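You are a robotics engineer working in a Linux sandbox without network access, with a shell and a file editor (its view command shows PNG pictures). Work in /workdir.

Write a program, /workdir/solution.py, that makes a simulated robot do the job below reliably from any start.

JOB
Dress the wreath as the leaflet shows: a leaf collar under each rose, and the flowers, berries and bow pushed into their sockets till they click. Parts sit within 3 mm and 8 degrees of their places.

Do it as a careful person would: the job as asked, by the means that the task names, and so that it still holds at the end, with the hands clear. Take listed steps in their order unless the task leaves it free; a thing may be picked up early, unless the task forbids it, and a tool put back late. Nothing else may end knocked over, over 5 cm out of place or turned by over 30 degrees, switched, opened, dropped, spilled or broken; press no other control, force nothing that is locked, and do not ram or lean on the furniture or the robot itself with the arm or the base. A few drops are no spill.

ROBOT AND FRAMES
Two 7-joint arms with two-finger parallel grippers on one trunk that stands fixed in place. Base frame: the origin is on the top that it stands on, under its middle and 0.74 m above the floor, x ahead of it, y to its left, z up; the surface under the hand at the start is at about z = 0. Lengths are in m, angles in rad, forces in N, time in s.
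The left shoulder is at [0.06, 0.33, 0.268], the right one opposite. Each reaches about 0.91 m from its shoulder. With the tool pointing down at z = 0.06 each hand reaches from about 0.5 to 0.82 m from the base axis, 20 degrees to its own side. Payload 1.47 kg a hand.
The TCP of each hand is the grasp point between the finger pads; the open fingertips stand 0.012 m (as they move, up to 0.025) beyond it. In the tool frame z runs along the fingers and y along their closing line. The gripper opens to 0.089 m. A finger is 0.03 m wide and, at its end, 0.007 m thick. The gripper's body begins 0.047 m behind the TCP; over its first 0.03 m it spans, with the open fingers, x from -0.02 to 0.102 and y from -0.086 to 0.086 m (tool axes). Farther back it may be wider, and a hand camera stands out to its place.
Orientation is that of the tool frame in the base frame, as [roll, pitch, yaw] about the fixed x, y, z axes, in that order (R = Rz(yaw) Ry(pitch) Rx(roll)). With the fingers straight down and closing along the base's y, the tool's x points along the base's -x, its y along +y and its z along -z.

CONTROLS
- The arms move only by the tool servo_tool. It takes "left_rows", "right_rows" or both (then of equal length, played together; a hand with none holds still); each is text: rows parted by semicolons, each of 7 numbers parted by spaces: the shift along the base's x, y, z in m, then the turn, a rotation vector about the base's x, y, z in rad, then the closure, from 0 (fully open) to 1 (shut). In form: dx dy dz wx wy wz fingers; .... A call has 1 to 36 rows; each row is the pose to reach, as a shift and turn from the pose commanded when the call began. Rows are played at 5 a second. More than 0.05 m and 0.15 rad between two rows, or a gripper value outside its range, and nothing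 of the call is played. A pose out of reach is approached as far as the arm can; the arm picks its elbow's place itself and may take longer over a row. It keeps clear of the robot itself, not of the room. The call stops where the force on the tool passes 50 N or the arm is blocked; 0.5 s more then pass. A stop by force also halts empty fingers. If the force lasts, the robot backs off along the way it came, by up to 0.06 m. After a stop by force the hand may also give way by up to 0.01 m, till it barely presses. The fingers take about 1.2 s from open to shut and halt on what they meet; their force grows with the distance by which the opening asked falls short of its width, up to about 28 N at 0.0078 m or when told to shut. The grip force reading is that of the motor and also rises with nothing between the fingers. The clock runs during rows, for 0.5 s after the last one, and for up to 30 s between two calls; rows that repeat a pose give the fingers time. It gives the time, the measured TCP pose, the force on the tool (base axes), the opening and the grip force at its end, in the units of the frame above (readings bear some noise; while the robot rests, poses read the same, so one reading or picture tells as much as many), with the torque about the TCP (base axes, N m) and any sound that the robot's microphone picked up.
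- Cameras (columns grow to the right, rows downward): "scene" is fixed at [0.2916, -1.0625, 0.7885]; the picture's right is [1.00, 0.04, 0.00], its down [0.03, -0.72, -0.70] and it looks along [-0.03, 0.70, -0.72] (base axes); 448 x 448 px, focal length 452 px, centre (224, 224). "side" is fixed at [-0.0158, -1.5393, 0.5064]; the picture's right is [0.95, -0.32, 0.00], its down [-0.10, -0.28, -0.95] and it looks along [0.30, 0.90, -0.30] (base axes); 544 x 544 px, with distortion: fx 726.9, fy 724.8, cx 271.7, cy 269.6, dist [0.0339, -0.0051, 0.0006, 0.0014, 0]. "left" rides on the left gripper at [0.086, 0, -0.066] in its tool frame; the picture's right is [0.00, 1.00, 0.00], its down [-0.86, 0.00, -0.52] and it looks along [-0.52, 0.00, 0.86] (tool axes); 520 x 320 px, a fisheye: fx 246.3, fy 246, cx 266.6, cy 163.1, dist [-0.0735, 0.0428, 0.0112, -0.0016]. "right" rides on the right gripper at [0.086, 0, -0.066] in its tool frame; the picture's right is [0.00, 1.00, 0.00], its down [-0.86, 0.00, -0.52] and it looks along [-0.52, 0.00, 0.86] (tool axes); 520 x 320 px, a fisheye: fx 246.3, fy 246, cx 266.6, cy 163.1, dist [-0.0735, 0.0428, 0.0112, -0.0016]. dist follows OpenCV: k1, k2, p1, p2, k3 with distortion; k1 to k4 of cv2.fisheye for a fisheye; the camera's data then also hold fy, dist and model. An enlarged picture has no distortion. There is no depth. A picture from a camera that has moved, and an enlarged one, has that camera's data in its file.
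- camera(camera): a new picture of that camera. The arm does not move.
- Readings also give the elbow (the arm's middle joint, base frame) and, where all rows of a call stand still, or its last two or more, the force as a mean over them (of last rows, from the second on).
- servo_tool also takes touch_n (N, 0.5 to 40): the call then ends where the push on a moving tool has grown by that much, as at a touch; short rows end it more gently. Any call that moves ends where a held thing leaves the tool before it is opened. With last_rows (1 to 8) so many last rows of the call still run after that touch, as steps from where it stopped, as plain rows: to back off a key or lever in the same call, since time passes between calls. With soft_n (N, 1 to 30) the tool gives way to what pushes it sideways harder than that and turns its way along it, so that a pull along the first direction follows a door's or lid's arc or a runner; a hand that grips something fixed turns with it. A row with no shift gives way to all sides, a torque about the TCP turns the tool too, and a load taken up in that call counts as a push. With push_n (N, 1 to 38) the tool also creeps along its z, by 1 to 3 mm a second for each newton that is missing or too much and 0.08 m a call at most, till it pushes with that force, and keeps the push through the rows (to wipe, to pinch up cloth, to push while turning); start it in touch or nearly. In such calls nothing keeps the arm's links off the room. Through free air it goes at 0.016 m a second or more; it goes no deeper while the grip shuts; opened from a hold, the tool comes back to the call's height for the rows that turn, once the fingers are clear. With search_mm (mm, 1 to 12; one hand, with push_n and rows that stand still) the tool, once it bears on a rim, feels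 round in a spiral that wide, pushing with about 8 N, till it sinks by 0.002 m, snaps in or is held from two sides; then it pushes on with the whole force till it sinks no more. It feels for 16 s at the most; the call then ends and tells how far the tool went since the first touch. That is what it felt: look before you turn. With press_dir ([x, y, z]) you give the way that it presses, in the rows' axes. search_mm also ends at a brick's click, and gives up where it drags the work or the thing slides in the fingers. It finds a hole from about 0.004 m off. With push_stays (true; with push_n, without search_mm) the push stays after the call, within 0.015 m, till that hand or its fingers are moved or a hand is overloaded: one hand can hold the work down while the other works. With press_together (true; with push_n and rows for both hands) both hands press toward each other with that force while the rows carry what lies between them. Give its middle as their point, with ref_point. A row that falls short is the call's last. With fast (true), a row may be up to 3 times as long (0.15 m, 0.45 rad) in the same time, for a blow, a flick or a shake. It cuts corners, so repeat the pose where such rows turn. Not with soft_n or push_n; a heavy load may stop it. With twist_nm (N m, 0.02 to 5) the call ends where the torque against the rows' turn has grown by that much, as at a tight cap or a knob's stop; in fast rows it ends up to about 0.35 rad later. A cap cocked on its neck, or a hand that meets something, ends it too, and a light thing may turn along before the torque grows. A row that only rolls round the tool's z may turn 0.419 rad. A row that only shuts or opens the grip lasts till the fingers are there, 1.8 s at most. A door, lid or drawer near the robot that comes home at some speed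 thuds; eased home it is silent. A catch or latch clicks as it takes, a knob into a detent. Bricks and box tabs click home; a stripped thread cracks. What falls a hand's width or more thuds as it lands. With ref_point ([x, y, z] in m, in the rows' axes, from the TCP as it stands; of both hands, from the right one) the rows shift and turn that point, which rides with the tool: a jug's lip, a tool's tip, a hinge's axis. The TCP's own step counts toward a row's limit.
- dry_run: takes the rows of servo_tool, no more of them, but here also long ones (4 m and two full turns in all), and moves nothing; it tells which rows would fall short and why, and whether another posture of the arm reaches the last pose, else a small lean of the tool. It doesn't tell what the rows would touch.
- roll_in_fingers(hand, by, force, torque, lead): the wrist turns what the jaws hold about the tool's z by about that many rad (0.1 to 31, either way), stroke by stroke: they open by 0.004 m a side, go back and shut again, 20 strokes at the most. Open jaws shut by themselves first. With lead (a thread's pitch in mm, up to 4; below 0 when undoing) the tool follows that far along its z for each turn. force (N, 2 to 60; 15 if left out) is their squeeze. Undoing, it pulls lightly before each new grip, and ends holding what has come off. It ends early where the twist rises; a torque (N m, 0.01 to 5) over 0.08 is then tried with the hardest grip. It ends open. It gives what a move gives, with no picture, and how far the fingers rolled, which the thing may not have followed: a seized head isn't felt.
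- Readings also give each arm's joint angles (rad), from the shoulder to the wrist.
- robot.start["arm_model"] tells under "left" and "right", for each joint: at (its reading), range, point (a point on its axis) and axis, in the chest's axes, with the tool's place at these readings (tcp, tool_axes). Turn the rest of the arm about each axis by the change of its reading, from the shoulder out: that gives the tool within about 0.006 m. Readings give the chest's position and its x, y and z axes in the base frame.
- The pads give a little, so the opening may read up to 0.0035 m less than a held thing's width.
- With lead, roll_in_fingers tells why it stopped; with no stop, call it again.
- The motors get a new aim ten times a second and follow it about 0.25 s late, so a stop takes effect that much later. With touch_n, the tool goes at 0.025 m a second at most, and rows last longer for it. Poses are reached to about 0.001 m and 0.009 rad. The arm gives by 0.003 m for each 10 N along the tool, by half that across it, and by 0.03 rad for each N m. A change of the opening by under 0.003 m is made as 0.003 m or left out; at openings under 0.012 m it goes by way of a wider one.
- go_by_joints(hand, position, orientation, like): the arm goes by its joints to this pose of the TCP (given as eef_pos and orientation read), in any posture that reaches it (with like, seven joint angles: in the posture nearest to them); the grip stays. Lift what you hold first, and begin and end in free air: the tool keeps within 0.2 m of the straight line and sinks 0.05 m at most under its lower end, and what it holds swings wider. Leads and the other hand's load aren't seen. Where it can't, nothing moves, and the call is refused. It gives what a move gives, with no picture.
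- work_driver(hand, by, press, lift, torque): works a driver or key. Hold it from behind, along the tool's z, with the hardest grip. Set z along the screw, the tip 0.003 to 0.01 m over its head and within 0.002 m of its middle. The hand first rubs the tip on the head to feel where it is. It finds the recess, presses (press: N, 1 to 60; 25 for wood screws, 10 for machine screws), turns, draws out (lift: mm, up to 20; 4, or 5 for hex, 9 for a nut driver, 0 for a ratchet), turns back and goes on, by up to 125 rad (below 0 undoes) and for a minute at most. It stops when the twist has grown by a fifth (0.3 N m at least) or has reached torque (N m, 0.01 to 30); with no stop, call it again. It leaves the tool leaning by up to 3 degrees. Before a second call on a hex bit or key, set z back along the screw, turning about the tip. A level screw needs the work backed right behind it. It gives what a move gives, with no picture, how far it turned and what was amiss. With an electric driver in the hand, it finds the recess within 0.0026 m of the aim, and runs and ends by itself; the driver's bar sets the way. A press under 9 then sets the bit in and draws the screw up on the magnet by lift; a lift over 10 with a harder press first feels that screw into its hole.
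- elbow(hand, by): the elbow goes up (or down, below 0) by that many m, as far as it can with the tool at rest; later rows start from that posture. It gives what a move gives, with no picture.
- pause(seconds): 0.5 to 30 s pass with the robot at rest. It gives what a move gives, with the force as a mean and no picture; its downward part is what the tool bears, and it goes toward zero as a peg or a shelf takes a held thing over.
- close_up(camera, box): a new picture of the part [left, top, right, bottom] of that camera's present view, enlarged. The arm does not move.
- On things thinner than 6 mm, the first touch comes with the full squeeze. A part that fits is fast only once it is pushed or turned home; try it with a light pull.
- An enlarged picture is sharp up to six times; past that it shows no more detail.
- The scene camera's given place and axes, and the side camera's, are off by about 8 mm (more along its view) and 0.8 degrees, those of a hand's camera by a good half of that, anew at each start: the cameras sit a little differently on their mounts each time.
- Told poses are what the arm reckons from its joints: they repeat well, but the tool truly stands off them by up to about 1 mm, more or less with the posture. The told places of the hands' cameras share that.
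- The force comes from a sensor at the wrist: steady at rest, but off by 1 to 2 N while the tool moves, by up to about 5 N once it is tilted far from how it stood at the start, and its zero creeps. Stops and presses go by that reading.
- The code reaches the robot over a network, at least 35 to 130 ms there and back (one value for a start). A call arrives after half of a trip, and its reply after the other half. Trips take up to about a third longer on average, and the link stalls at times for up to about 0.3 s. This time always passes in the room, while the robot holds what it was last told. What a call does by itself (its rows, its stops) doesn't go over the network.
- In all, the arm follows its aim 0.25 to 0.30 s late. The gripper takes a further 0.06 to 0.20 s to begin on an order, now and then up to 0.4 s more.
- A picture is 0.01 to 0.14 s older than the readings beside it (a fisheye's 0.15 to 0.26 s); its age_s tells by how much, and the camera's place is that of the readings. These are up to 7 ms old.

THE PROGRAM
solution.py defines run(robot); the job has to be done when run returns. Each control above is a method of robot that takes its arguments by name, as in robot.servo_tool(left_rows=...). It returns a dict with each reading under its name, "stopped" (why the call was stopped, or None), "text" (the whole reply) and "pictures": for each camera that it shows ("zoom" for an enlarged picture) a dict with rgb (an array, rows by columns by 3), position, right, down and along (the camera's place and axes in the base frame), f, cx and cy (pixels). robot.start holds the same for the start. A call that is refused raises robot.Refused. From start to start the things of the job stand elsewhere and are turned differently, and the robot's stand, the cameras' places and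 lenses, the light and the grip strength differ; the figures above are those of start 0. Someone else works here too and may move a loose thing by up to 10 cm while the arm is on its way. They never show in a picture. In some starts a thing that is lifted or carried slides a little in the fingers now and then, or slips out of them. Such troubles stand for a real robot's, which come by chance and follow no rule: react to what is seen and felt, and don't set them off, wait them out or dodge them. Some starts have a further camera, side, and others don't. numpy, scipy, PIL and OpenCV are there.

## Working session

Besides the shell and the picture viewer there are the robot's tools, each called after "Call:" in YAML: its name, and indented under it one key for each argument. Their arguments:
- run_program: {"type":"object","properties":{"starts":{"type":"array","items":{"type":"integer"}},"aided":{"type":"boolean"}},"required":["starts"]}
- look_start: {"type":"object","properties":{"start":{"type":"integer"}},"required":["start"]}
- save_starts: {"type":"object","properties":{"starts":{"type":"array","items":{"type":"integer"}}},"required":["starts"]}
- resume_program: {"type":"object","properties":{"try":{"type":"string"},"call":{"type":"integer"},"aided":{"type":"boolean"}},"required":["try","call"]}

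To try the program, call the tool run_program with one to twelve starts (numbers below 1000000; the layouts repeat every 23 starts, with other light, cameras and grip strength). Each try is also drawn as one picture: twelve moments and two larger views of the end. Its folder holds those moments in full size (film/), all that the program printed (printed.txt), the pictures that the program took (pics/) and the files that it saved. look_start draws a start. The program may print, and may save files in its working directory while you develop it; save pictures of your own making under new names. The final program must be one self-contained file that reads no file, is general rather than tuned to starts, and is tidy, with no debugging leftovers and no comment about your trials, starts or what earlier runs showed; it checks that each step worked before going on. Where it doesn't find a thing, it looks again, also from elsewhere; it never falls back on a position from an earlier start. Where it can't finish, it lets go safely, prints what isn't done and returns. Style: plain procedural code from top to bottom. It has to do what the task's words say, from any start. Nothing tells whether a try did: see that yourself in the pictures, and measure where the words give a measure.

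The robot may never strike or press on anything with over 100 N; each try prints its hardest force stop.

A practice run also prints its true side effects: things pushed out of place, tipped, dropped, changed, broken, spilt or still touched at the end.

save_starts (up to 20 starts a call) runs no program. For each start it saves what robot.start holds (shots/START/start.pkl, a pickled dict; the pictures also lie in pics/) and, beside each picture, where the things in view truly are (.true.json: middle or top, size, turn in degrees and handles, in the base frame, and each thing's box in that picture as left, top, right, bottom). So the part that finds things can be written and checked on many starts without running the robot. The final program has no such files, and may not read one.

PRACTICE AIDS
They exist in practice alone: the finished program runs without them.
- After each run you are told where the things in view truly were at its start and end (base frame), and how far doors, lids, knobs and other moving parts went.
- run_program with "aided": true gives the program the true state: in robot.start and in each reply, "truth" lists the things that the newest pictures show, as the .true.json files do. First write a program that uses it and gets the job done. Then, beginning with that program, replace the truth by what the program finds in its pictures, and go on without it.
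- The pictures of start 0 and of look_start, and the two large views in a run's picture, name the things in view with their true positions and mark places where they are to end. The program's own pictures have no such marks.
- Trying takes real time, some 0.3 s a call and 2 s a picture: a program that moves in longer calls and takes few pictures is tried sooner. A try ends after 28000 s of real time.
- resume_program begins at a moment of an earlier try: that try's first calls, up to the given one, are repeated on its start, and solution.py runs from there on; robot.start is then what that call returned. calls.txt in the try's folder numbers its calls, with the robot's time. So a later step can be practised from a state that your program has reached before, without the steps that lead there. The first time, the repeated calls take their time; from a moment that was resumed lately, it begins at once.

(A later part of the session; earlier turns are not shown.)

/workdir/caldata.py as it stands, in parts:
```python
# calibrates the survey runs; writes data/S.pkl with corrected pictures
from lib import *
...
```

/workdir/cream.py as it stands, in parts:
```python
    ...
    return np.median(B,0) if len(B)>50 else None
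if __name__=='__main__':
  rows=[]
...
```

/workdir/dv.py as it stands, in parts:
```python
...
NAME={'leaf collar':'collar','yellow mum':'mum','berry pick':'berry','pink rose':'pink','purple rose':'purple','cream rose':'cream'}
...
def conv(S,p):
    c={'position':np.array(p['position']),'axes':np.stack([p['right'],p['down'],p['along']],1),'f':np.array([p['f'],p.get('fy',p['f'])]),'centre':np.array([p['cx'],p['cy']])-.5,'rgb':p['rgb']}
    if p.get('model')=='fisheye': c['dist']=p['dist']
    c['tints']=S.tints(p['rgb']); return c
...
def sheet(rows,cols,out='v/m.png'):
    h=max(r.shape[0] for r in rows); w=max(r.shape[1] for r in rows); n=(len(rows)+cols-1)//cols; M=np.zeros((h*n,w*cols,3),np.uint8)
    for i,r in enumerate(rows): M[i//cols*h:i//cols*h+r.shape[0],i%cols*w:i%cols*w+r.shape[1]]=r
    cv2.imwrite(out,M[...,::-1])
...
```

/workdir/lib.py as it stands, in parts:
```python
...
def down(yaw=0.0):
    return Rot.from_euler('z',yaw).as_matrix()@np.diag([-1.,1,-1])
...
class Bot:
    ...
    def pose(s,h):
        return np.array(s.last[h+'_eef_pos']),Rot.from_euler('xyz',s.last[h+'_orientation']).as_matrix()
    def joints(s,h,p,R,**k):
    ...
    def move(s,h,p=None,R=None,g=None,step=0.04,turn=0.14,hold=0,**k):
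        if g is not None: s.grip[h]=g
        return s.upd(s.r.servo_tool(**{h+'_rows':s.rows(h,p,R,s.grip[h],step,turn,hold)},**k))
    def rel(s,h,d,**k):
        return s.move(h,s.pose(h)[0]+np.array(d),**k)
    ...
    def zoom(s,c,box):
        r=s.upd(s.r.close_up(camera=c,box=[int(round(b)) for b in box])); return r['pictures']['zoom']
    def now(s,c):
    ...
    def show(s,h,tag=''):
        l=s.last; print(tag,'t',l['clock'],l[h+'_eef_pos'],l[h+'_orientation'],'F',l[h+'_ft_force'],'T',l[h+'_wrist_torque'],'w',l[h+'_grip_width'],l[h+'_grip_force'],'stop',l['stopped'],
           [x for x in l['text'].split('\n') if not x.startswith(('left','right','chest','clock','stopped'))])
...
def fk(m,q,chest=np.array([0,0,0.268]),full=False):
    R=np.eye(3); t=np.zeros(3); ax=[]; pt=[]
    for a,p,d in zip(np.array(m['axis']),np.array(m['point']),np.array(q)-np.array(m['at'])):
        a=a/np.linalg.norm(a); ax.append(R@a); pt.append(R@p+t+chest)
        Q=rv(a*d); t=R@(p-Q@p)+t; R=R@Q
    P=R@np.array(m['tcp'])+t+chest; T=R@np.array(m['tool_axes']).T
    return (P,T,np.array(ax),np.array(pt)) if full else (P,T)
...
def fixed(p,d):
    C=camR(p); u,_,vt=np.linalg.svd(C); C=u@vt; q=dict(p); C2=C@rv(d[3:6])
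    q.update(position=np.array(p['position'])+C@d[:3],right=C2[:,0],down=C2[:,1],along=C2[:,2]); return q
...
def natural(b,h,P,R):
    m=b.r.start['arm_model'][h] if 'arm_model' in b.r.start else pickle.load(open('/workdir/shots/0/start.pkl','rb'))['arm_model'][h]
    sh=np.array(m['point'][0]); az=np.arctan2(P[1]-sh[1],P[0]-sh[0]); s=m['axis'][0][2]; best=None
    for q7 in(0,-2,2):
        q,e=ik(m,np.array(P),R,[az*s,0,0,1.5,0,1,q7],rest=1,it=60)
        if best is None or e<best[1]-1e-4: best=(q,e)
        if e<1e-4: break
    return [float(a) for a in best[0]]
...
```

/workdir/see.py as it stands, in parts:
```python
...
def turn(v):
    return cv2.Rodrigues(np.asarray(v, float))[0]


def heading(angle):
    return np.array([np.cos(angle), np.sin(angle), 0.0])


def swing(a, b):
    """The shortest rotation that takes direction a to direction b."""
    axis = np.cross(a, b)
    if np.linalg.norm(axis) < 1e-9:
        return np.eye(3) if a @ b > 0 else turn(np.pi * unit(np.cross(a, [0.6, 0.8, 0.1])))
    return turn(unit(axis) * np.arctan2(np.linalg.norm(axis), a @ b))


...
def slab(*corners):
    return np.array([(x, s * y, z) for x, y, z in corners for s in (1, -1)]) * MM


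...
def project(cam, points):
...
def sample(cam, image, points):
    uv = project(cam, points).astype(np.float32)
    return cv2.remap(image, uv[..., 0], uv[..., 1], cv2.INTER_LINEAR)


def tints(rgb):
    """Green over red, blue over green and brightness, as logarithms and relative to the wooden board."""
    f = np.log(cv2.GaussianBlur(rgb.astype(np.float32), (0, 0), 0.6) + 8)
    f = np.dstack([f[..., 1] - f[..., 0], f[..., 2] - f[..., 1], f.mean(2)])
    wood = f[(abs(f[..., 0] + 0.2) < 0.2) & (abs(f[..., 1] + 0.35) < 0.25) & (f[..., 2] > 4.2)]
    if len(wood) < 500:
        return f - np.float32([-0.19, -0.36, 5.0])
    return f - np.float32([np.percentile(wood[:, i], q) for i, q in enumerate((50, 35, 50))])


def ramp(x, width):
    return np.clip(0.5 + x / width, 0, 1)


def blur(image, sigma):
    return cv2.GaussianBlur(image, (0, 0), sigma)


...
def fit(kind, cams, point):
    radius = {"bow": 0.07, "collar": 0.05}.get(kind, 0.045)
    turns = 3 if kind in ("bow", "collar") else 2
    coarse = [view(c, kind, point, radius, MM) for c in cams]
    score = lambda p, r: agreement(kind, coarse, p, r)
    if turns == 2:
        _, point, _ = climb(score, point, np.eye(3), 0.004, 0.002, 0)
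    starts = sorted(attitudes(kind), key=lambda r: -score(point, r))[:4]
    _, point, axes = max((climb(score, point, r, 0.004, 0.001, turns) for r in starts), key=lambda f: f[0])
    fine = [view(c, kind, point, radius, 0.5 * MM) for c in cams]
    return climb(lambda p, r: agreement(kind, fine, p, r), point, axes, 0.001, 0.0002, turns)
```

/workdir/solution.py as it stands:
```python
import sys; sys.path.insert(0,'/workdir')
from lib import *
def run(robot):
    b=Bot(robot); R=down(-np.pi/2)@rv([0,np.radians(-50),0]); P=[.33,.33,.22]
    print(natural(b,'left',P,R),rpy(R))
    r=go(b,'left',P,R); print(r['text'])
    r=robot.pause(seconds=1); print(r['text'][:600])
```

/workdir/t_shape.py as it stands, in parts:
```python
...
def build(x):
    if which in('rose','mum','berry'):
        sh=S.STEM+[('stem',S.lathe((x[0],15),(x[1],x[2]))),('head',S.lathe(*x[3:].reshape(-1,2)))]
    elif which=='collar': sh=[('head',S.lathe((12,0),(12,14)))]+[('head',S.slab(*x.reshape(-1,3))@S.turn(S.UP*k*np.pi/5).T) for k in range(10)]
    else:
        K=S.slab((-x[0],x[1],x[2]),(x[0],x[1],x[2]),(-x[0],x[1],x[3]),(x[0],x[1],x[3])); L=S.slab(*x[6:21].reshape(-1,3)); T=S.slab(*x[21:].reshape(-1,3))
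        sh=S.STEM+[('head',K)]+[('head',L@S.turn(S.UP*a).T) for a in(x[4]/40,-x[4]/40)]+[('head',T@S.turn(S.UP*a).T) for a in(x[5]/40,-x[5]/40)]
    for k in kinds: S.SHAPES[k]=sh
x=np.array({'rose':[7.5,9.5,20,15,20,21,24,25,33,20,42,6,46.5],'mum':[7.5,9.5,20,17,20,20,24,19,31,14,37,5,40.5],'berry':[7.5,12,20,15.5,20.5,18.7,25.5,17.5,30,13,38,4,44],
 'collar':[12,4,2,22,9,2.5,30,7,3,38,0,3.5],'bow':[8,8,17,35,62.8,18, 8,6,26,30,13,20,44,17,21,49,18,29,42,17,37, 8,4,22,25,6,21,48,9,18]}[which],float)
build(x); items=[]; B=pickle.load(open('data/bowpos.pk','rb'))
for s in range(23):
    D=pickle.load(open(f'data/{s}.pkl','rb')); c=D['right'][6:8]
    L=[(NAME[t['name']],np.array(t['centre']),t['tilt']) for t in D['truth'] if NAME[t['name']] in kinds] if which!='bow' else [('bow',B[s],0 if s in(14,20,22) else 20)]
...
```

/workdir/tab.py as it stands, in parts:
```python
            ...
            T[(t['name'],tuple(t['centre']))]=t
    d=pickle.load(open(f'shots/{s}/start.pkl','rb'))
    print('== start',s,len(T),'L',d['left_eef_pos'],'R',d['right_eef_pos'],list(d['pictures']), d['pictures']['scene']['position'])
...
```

View /workdir/v/m.png

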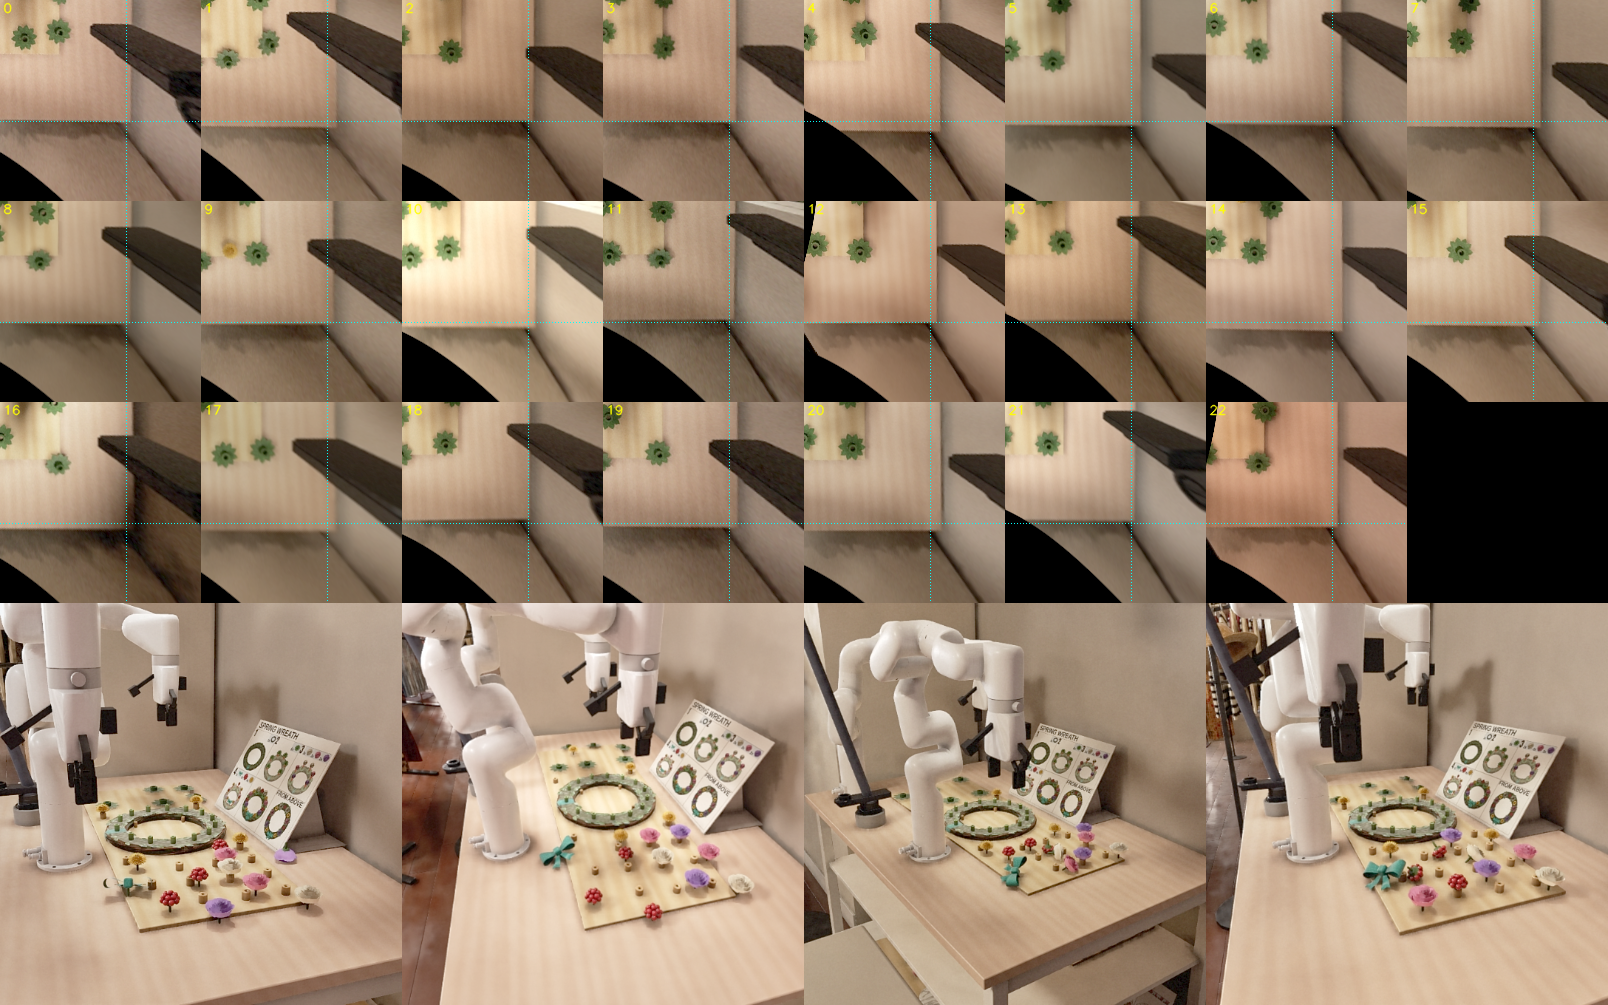

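```bash
cd /workdir && cat > t_leaf.py <<'E'
from dv import *
import see as S, lib
def corners(x):
    o=np.array([x[0],x[1],0]); u=S.heading(x[2]+np.pi/2); v=S.heading(x[2])*np.sin(x[3])+S.UP*np.cos(x[3])
    return np.array([o+u*x[4]/2,o-u*x[4]/2,o-u*x[4]/2+v*x[5],o+u*x[4]/2+v*x[5]])
def edge(x):
    C=corners(x); t=np.linspace(0,1,25)[:,None]; return np.vstack([C[i]*(1-t)+C[(i+1)%4]*t for i in range(4)])
from scipy.optimize import minimize
rows=[]
for s in (0,12):
    D=pickle.load(open(f'data/{s}.pkl','rb')); c=D['right'][6:8]
    cams=[conv(S,lib.fixed(p,D['right'][:6])) for p in pickle.load(open(f'runs/010_start{s}/views.pkl','rb'))['leaf']]
    for q in cams:
        a,b,L=cv2.split(q['tints']); pap=S.ramp(a+b-.2*L-.2,.06)*S.ramp(L+.6,.3); pap=cv2.morphologyEx(pap,cv2.MORPH_CLOSE,np.ones((15,15),np.uint8)); q['e']=np.where((L>-1.6)|(pap>.5),2*pap-1,0).astype(np.float32)
    def f(x):
        t=0
        for q in cams:
            m=np.zeros(q['e'].shape,np.uint8); cv2.fillPoly(m,[np.rint(S.project(q,edge(x))*16).astype(np.int32)],1,shift=4); t+=q['e'][m>0].sum()
        return -t
    x=np.array([c[0]+.22,c[1],0,.5,.42,.3])
    for i in range(3): x=minimize(f,x,method='Nelder-Mead',options=dict(initial_simplex=np.vstack([x,x+np.diag([.02,.02,.08,.08,.02,.02])]))).x
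    print(s,(x-np.r_[c,0,0,0,0]).round(3))
    for q in cams:
        o=q['rgb'].copy(); cv2.polylines(o,[S.project(q,edge(x)).astype(np.int32)],True,(0,255,255)); rows+=[o,np.repeat((q['e']*127+128).astype(np.uint8)[...,None],3,2)]
sheet(rows,4)
E
python3 t_leaf.py
```

```text
0 [ 0.232 -0.013  0.031  0.461  0.419  0.293]
12 [ 0.236 -0.056 -0.055  0.438  0.407  0.261]
```

View /workdir/v/m.png

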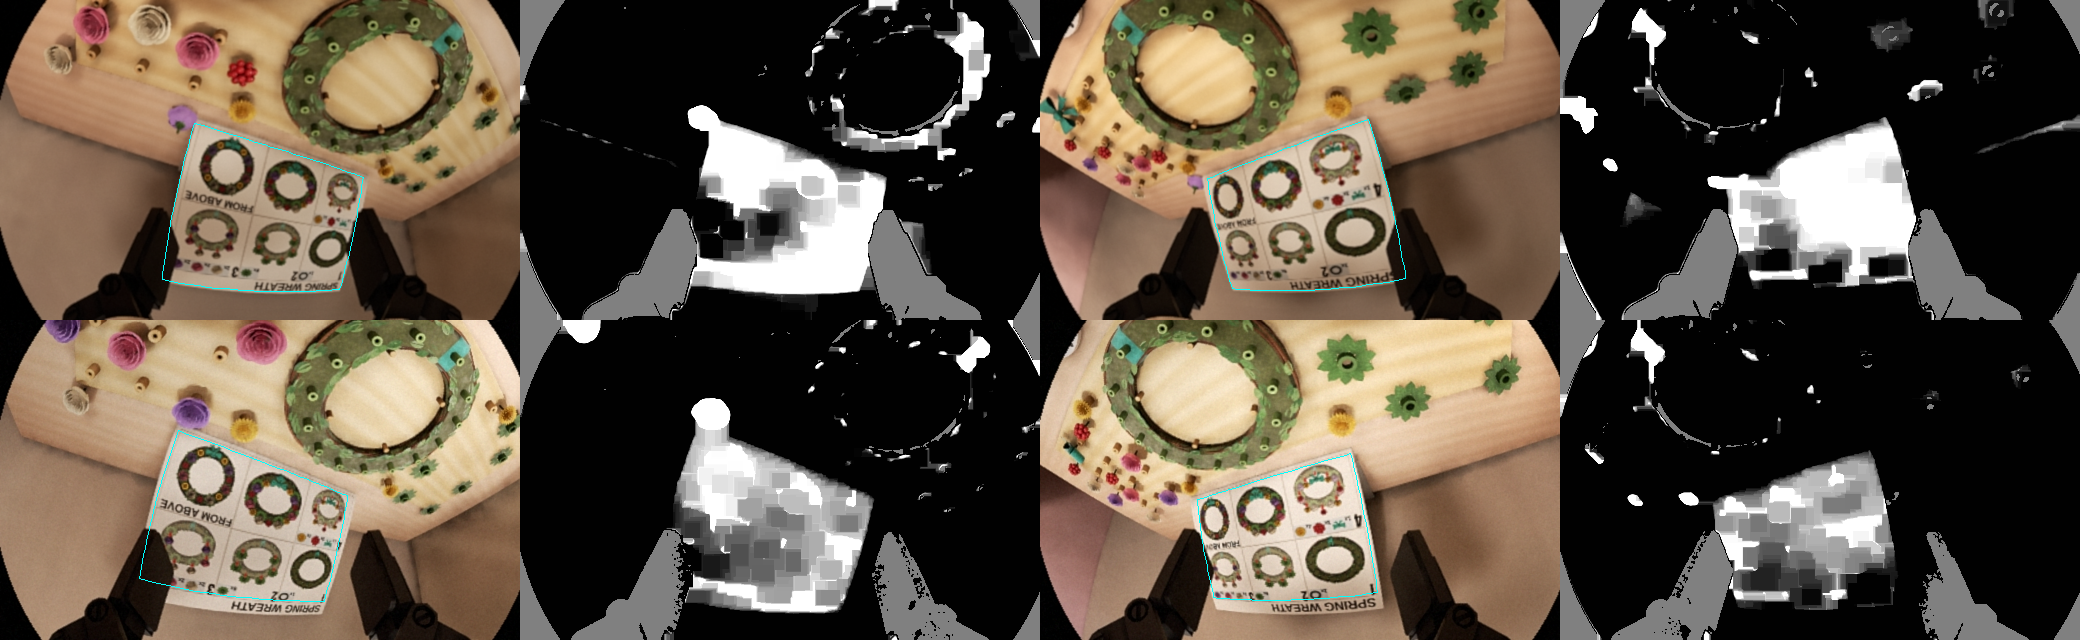

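```bash
cd /workdir && python3 - <<'E'
from dv import *
import see as S, lib
D=pickle.load(open(f'data/0.pkl','rb')); c=D['right'][6:8]
cams=[conv(S,lib.fixed(p,D['right'][:6])) for p in pickle.load(open(f'runs/010_start0/views.pkl','rb'))['leaf']]
from scipy.optimize import minimize
U,V=np.meshgrid(np.arange(-.24,.24,.0006),np.arange(.32,-.02,-.0006))
def rect(x,q,st=1,img='rgb'):
    o=np.array([c[0]+x[0],c[1]+x[1],0]); u=S.heading(x[2]-np.pi/2); v=S.heading(x[2])*np.sin(x[3])+S.UP*np.cos(x[3])
    return S.sample(q,q[img],o+U[::st,::st,None]*u+V[::st,::st,None]*v)
def f(y):
    x=[y[0],-.013,y[1],y[2]]; A,B=[rect(x,q,3,'tints')[45:170,40:230,2] for q in cams]; A=A-S.blur(A,8); B=B-S.blur(B,8); return -np.corrcoef(A.ravel(),B.ravel())[0,1]
y=np.array([.228,.03,.45]); r=minimize(f,y,method='Nelder-Mead',options=dict(initial_simplex=np.vstack([y,y+np.diag([.005,.03,.03])]))); print(r.x,r.fun)
x=[r.x[0],-.013,r.x[1],r.x[2]]; ims=[rect(x,q) for q in cams]
for o in ims:
    for t in np.arange(-.2,.31,.05):
        k=int((t+.24)/.0006)
        if k<o.shape[1]: o[::6,k]=(0,255,255)
        if t>-.01: o[int((.32-t)/.0006),::6]=(0,255,255)
sheet(ims,2)
E
```

```text
[0.2113 0.024  0.5241] -0.9790145161763432
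```

View /workdir/v/m.png

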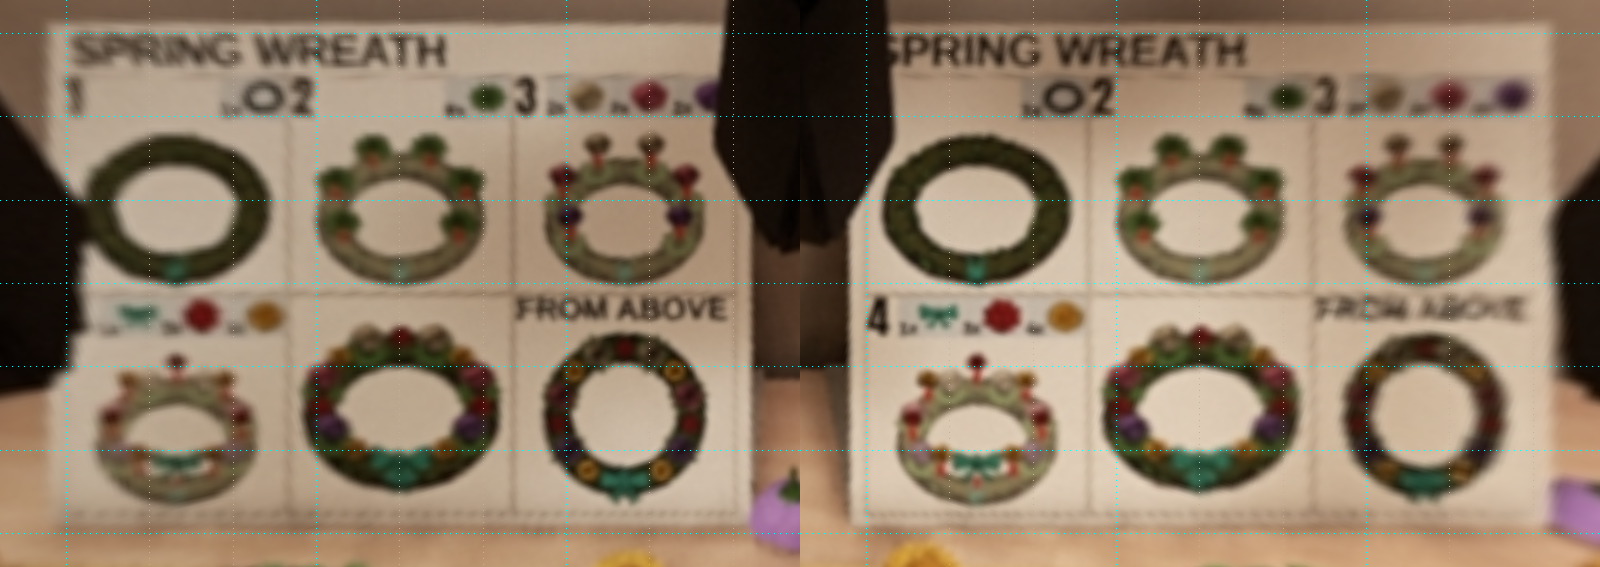

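```bash
cd /workdir
python3 - <<'E'
s=open('t_shape.py').read()
a=s.index("        K=S.slab("); b=s.index("    for k in kinds: S.SHAPES")
s=s[:a]+'''        K=S.slab((-x[0],x[1],x[2]),(x[0],x[1],x[2]),(-x[0],x[1],x[3]),(x[0],x[1],x[3])); L=x[6:27].reshape(-1,3); T=x[27:].reshape(-1,3)
        rib=lambda P,an:[('head',S.slab(p,q,p+[0,0,.6])@S.turn(S.UP*a).T) for a in(an,-an) for p,q in zip(P,P[1:])]
        sh=S.STEM+[('head',K)]+rib(L,x[4]/40)+rib(T,x[5]/40)
'''+s[b:]
s=s.replace("[8,8,17,35,62.8,18, 8,6,26,30,13,20,44,17,21,49,18,29,42,17,37, 8,4,22,25,6,21,48,9,18]","[7.5,7,19,36,64.5,20, 7,5,28,38,16,37,46,17.5,33,47,17.5,26,43,17,20.5,33,14,19,7,5,25, 6.5,4.5,20,24,5,21,46,9.5,19]")
open('t_shape.py','w').write(s)
s=open('see.py').read()
s=s.replace("key=lambda r: -score(point, r))[:4]","key=lambda r: -score(point, r))[:10 if kind == 'bow' else 4]")
open('see.py','w').write(s)
E
time python3 t_shape.py bow
```

```text
23 1856.9476
2 1900 [7.5, 7.0, 19.0, 36.0, 64.5, 20.0, 5.0, 5.0, 28.0, 38.0, 16.0, 37.0, 44.0, 17.5, 33.0, 47.0, 17.5, 26.0, 43.0, 17.0, 20.5, 33.0, 14.0, 17.0, 7.0, 5.0, 27.0, 6.5, 4.5, 24.0, 24.0, 7.0, 19.0, 46.0, 9.5, 19.0]
1 1916 [7.5, 7.0, 18.0, 36.0, 64.5, 20.0, 6.0, 5.0, 28.0, 38.0, 16.0, 37.0, 44.0, 16.5, 33.0, 47.0, 17.5, 26.0, 44.0, 17.0, 20.5, 35.0, 14.0, 17.0, 5.0, 5.0, 27.0, 6.5, 3.5, 24.0, 26.0, 7.0, 18.0, 46.0, 9.5, 20.0]
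1 1921 [7.5, 7.0, 18.0, 36.0, 64.5, 20.0, 6.0, 5.0, 28.0, 38.0, 16.0, 37.0, 44.0, 16.5, 33.0, 47.0, 17.5, 26.0, 44.0, 17.0, 20.5, 35.0, 14.0, 17.0, 5.0, 5.0, 27.0, 7.5, 3.5, 25.0, 26.0, 7.0, 18.0, 46.0, 9.5, 20.0]
0.5 1926 [7.5, 7.0, 18.0, 36.0, 64.5, 20.0, 5.5, 5.0, 28.5, 37.5, 15.5, 36.5, 44.0, 17.0, 33.0, 46.5, 17.5, 25.5, 44.0, 17.0, 20.5, 35.0, 14.0, 17.0, 5.0, 5.0, 27.0, 7.5, 3.5, 25.0, 26.0, 7.0, 18.0, 46.0, 9.5, 20.5]
0.5 1928 [7.5, 7.0, 18.0, 36.0, 64.5, 20.0, 5.5, 5.0, 28.5, 37.5, 15.5, 36.5, 44.0, 17.0, 33.0, 46.5, 17.5, 26.0, 44.5, 17.0, 20.5, 34.5, 14.0, 17.0, 5.0, 5.0, 27.0, 7.5, 3.5, 25.0, 26.0, 7.0, 18.0, 46.0, 9.5, 20.5]
0 [ 0.1628 -0.5602  0.035 ] tilt 23 yaw 73 tip 0.0101 2375
1 [ 0.1871 -0.4137  0.0235] tilt 26 yaw -81 tip -0.0008 1230
2 [ 0.1726 -0.6198  0.0323] tilt 32 yaw 122 tip 0.0094 1735
3 [ 0.1777 -0.5354  0.0328] tilt 31 yaw -134 tip 0.0095 1689
4 [ 0.1509 -0.5595  0.0323] tilt 34 yaw -153 tip 0.0098 697
5 [ 0.2416 -0.4871  0.0345] tilt 23 yaw 104 tip 0.0097 2071
6 [ 0.1634 -0.5351  0.0335] tilt 21 yaw -43 tip 0.0082 2403
7 [ 0.3075 -0.6642  0.033 ] tilt 23 yaw 171 tip 0.0081 2254
8 [ 0.2072 -0.6104  0.0352] tilt 23 yaw 95 tip 0.0103 2468
9 [ 0.1486 -0.5422  0.026 ] tilt 10 yaw -29 tip -0.0006 2357
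10 [ 0.1385 -0.5257  0.0255] tilt 23 yaw -165 tip 0.0007 1766
11 [ 0.1842 -0.493   0.0342] tilt 22 yaw -1 tip 0.0092 2651
12 [ 0.2089 -0.5897  0.0343] tilt 24 yaw 158 tip 0.0097 2126
13 [ 0.1586 -0.5154  0.032 ] tilt 34 yaw -150 tip 0.0096 1621
14 [ 0.2148 -0.5496  0.038 ] tilt 0 yaw 163 tip 0.011 2434
15 [ 0.149  -0.5775  0.0312] tilt 35 yaw -173 tip 0.0091 1017
16 [ 0.1758 -0.5003  0.0353] tilt 24 yaw 10 tip 0.0105 2648
17 [ 0.2062 -0.6288  0.034 ] tilt 33 yaw 176 tip 0.0113 1448
18 [ 0.1388 -0.5744  0.0263] tilt 24 yaw -62 tip 0.0015 1943
19 [ 0.1476 -0.5984  0.0307] tilt 36 yaw -121 tip 0.009 1468
20 [ 0.215  -0.5505  0.038 ] tilt 0 yaw 180 tip 0.011 2333
21 [ 0.1469 -0.5969  0.0323] tilt 31 yaw -114 tip 0.0091 1114
22 [ 0.2156 -0.5502  0.038 ] tilt 0 yaw 180 tip 0.011 2487
real	0m33.696s
user	0m33.257s
sys	0m0.479s
```

```bash
cd /workdir && cat > main.py <<'E'
"""Dresses the wreath as its leaflet shows.

The hand cameras are calibrated on the wreath's sockets. Each part is then found by its colour, its outline is
fitted in pictures from several sides, and it is picked up. Collars are slipped over their sockets. For the other
parts the left camera first measures the stem in the right hand; then it is pushed into its socket till it clicks.
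A part that lies the wrong way up is laid down, turned a good way, and picked up again.

A pose is a point and a matrix whose columns are the thing's axes. A part's z runs from its stem to its head.
"""
import heapq

import cv2
import numpy as np
from scipy.optimize import least_squares
from scipy.spatial.transform import Rotation

UP = np.array([0.0, 0.0, 1.0])
MM = 0.001
world = {}


# ---------------------------------------------------------------- geometry

def unit(v):
    return np.asarray(v, float) / np.linalg.norm(v)


def turn(v):
    return cv2.Rodrigues(np.asarray(v, float))[0]


def turn_between(a, b):
    return Rotation.from_matrix(b @ a.T).as_rotvec()


def heading(angle):
    return np.array([np.cos(angle), np.sin(angle), 0.0])


def bearing(v):
    return np.arctan2(v[1], v[0])


def circle(n):
    return np.arange(n) * 2 * np.pi / n


def apart(a, b):
    return np.linalg.norm((np.asarray(a) - b)[..., :2], axis=-1)


def swing(a, b):
    """The shortest rotation that takes direction a to direction b."""
    axis = np.cross(a, b)
    if np.linalg.norm(axis) < 1e-9:
        return np.eye(3) if a @ b > 0 else turn(np.pi * unit(np.cross(a, [0.6, 0.8, 0.1])))
    return turn(unit(axis) * np.arctan2(np.linalg.norm(axis), a @ b))


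def facing(angle, lean=0.0):
    """Tool axes with the camera's side toward the bearing and the fingers down, leaning toward that side."""
    return turn(UP * angle) @ np.diag([1.0, -1.0, -1.0]) @ turn([0, lean, 0])


def lean_of(axes):
    return np.arccos(np.clip(-axes[2, 2], -1, 1))


def lathe(*profile):
    """Points on a round body, from pairs of radius and height in millimetres."""
    return np.array([r * heading(a) + h * UP for r, h in profile for a in circle(20)]) * MM


def slab(*corners):
    """Points of a body that is symmetric in y, in millimetres."""
    return np.array([(x, side * y, z) for x, y, z in corners for side in (1, -1)]) * MM


def ribbons(angle, *line):
    return [("head", slab(p, q, np.add(p, (0, 0, 0.6))) @ turn(UP * a).T)
            for a in (angle, -angle) for p, q in zip(line, line[1:])]


# ---------------------------------------------------------------- the kit

# What the leaflet shows in each socket, going round from the teal patch.
LAYOUT = ["bow", "mum", "purple", "berry", "pink", "mum", "cream",
          "berry", "cream", "mum", "pink", "berry", "purple", "mum"]
ROSES = ("cream", "pink", "purple")

# The board with its fittings and the room's corner, from the table under the wreath's middle.
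SOCKET_TOP, SEAT, BOARD_TOP = 0.046, 0.031, 0.009
SOCKETS = np.array([0.13 * heading(np.pi + a) + SOCKET_TOP * UP
                    for a in np.r_[0, np.linspace(0.5838, 2 * np.pi - 0.5838, 13)]])
HOLDERS = np.array([(140, 170), (-140, 170), (140, -170), (-140, -170), (135, -250), (135, -335), (135, -420),
                    (50, -245), (50, -330), (50, -415), (-35, -240), (-35, -320), (-35, -400), (-115, -310)]) * MM
BOARD = np.array([0.175, 0.46])
CORNER = np.array([0.40, 0.68])

# Each part as convex pieces, from the tip of its stem.
STEM = [("stem", lathe((1.4, 0), (2.5, 2), (2.5, 15)))]
CALYX = [("stem", lathe((7.5, 15), (9.5, 20)))]
ROSE = STEM + CALYX + [("head", lathe((16, 20), (20.5, 25), (26.3, 35), (19, 42), (4, 46)))]
SHAPES = {
    "cream": ROSE, "pink": ROSE, "purple": ROSE,
    "mum": STEM + CALYX + [("head", lathe((17, 20), (20, 25), (16.5, 33), (13, 36), (4, 39)))],
    "berry": STEM + [("stem", lathe((7.5, 15), (11.5, 20.5))),
                     ("head", lathe((15.5, 20.5), (18.4, 26), (14, 36), (3, 43)))],
    "collar": [("head", lathe((12, 0), (12, 14)))]
    + [("head", slab((12, 4, 2), (21.5, 11.5, 3.5), (31.5, 7, 3.5), (39, 0, 3.5)) @ turn(UP * a).T)
       for a in circle(10)],
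    "bow": STEM + [("head", slab((-7.5, 7, 18), (7.5, 7, 18), (-7.5, 7, 36), (7.5, 7, 36)))]
    + ribbons(1.61, (5.5, 5, 28.5), (37.5, 15.5, 36.5), (44, 17, 33), (46.5, 17.5, 26), (44.5, 17, 20.5),
              (34.5, 14, 17), (5, 5, 27))
    + ribbons(0.5, (7.5, 3.5, 25), (26, 7, 18), (46, 9.5, 20.5)),
}
# The height of a part's middle, its width in the fingers, how far the fingertips may go past its middle,
# and the area of its outline.
MIDDLE = dict.fromkeys(ROSES, 0.034) | {"mum": 0.027, "berry": 0.027, "collar": 0.010, "bow": 0.031}
WIDTH = dict.fromkeys(ROSES, 0.049) | {"mum": 0.040, "berry": 0.039, "collar": 0.024, "bow": 0.018}
DEPTHS = dict.fromkeys(ROSES + ("mum", "berry"), (0.010, 0.007, 0.004)) | {"collar": (0.004,), "bow": (0.005,)}
AREA = dict.fromkeys(ROSES, 15.5e-4) | {"mum": 8.7e-4, "berry": 8e-4, "collar": 24e-4, "bow": 15e-4}


def kit(points):
    """From the board's frame to the base frame."""
    return np.asarray(points) @ world["axes"].T + world["origin"]


def in_kit(points):
    return (np.asarray(points) - world["origin"]) @ world["axes"]


def floor(points):
    return BOARD_TOP * (abs(in_kit(points)[..., :2]) < BOARD + 0.002).all(-1)


def corners(part):
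    points = np.vstack([piece for _, piece in SHAPES[part["kind"]]])
    return (points - MIDDLE[part["kind"]] * UP) @ part["axes"].T + part["point"]


def seated(kind, socket):
    """The part as it is to sit; the bow's tails point outward."""
    point = kit(SOCKETS[socket] + (SEAT - SOCKET_TOP + MIDDLE[kind]) * UP)
    return {"kind": kind, "point": point, "axes": world["axes"] @ turn(UP * bearing(SOCKETS[socket]))}


# ---------------------------------------------------------------- pictures

def call(name, **arguments):
    reply = getattr(world["robot"], name)(**arguments)
    world["now"].update(reply)
    return reply


def pose(hand):
    now = world["now"]
    axes = Rotation.from_euler("xyz", now[hand + "_orientation"]).as_matrix()
    return now[hand + "_eef_pos"] - world["offset"][hand], axes


def tints(rgb):
    """Green over red, blue over green and brightness, as logarithms and relative to the wooden board."""
    f = np.log(blur(rgb.astype(np.float32), 0.6) + 8)
    f = np.dstack([f[..., 1] - f[..., 0], f[..., 2] - f[..., 1], f.mean(2)])
    wood = f[(abs(f[..., 0] + 0.2) < 0.2) & (abs(f[..., 1] + 0.35) < 0.25) & (f[..., 2] > 4.2)]
    if len(wood) < 500:
        return f - np.float32([-0.19, -0.36, 5.0])
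    return f - np.float32([np.percentile(wood[:, i], q) for i, q in enumerate((50, 35, 50))])


def camera(picture):
    cam = {"position": np.array(picture["position"]),
           "axes": np.stack([picture["right"], picture["down"], picture["along"]], 1),
           "f": np.array([picture["f"], picture.get("fy", picture["f"])]),
           "centre": np.array([picture["cx"], picture["cy"]]) - 0.5, "tints": tints(picture["rgb"])}
    if picture.get("model") == "fisheye":
        cam["fisheye"] = [*picture["dist"][::-1], 1]
    return cam


def remounted(cam, mount):
    return cam | {"position": cam["position"] + cam["axes"] @ mount[:3], "axes": cam["axes"] @ turn(mount[3:6])}


def seen_from(cam, point, axes):
    return cam | {"position": (cam["position"] - point) @ axes, "axes": axes.T @ cam["axes"]}


def project(cam, points):
    c = (np.asarray(points) - cam["position"]) @ cam["axes"]
    if "fisheye" in cam:
        r = np.hypot(c[..., 0], c[..., 1]) + 1e-12
        angle = np.arctan2(r, c[..., 2])
        scale = angle * np.polyval(cam["fisheye"], angle ** 2) / r
    else:
        scale = 1 / np.maximum(c[..., 2], 1e-3)
    return c[..., :2] * scale[..., None] * cam["f"] + cam["centre"]


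def snap(hand, point=None, radius=None):
    """A picture from a hand's camera: its whole view, or enlarged round a point."""
    if point is None:
        picture = call("camera", camera=hand)["pictures"][hand]
    else:
        lens, (tcp, axes) = world["lens"][hand], pose(hand)
        local, size = (point - tcp) @ axes, np.array(lens["tints"].shape[1::-1])
        half = min(radius / np.linalg.norm(local - lens["position"]) * lens["f"][0], size[1] / 2)
        middle = np.clip(project(lens, local), half, size - half)
        box = [int(round(v)) for v in (*(middle - half), *(middle + half))]
        picture = call("close_up", camera=hand, box=box)["pictures"]["zoom"]
    cam = remounted(camera(picture), world["mount"][hand])
    return cam | {"position": cam["position"] - world["offset"][hand]}


def plane(centre, half, res, axes=np.eye(3)):
    u, v = (np.arange(-int(h / res), int(h / res) + 1) * res for h in np.broadcast_to(half, 2))
    return centre + u[None, :, None] * axes[:, 0] + v[:, None, None] * axes[:, 1]


def patch(cam, points):
    """The tints at a grid of points; what the picture does not show comes out black."""
    uv = project(cam, points).astype(np.float32)
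    return cv2.remap(cam["tints"], uv[..., 0], uv[..., 1], cv2.INTER_LINEAR, borderValue=(0.2, 0.5, -3))


def blur(image, sigma):
    return cv2.GaussianBlur(image, (0, 0), sigma)


def ramp(x, width):
    return np.clip(0.5 + x / width, 0, 1)


def colours(tint, res):
    """How well each pixel matches each kind of part, a stem, and bare wood."""
    a, b, light = cv2.split(tint)
    lit = ramp(light + 1.9, 0.3)
    c = {"purple": ramp(b - 0.45, 0.15) * ramp(b + 1.35 * a, 0.2) * ramp(0.05 - a, 0.1),
         "pink": ramp(-a - 0.25, 0.1) * ramp(b + 0.25 * a - 0.17, 0.06) * ramp(-b - 1.35 * a, 0.2),
         "berry": ramp(-a - 0.6, 0.2) * ramp(0.17 - 0.25 * a - b, 0.06) * ramp(b + 0.25, 0.2),
         "mum": ramp(0.25 * light - b - 0.3, 0.12) * ramp(0.05 - a, 0.1),
         "bow": ramp(a - 0.27, 0.15) * ramp(b + 0.15 * a, 0.1) * lit,
         "collar": ramp(a - 0.17, 0.1) * ramp(0.1 - 0.3 * a - b, 0.1) * lit,
         "stem": ramp(a - 0.1, 0.1) * ramp(0.35 - b, 0.1) * ramp(-0.5 - light, 0.3) * ramp(0.75 - a, 0.1)}
    plain = ramp(light + 1.5, 0.3) * np.clip(1 - sum(c.values()), 0, 1)

    # Cream is only a little paler than the wood round it, so its petals' edges count too.
    box = np.ones((int(0.0035 / res) * 2 + 1,) * 2, np.uint8)
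    pale = np.uint8(np.clip(128 + 600 * (a + 0.1 * b - 0.2 * light) * plain, 0, 255))
    pale = (np.float32(pale) - cv2.medianBlur(pale, min(int(0.055 / res), 100) * 2 + 1)) / 600
    petals = cv2.erode(blur(abs(light - blur(light, 0.0015 / res)) * plain, 0.0015 / res), box)
    c["cream"] = plain * ramp(pale + 3 * np.minimum(petals, 0.03) - 0.065, 0.05)

    # A stem in shadow shows no green, but it is thin and dark.
    thin = ramp(cv2.morphologyEx(light, cv2.MORPH_BLACKHAT, box) - 0.45, 0.3)
    thin *= ramp(a + 0.1, 0.1) * ramp(-1 - light, 0.3)
    c["stem"] = np.maximum(c["stem"], 0.7 * thin)
    c["wood"] = plain * (1 - thin)
    return c


# ---------------------------------------------------------------- fitting a part's outline

def view(cam, kind, point, res, stem_weight=3):
    """A small pinhole view of the point, with the evidence for and against a part's head and its stem."""
    axes = swing(cam["axes"][:, 2], unit(point - cam["position"])) @ cam["axes"]
    grid = plane(point, {"bow": 0.07, "collar": 0.055}.get(kind, 0.047), res, axes)
    c = colours(patch(cam, grid), res)
    head, stem, wood = c[kind], c["stem"] * (1 - c[kind]), np.maximum(c["wood"] - c[kind], 0)
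    return {"position": cam["position"], "axes": axes, "f": np.linalg.norm(point - cam["position"]) / res,
            "centre": np.array(head.shape) // 2, "head": (head - wood - 0.5 * stem) * res ** 2,
            "stem": stem_weight * (stem - wood - head) * res ** 2}


def match(kind, views, point, axes):
    """How well the part at this pose fills its outline in the views: about 1 for a good match."""
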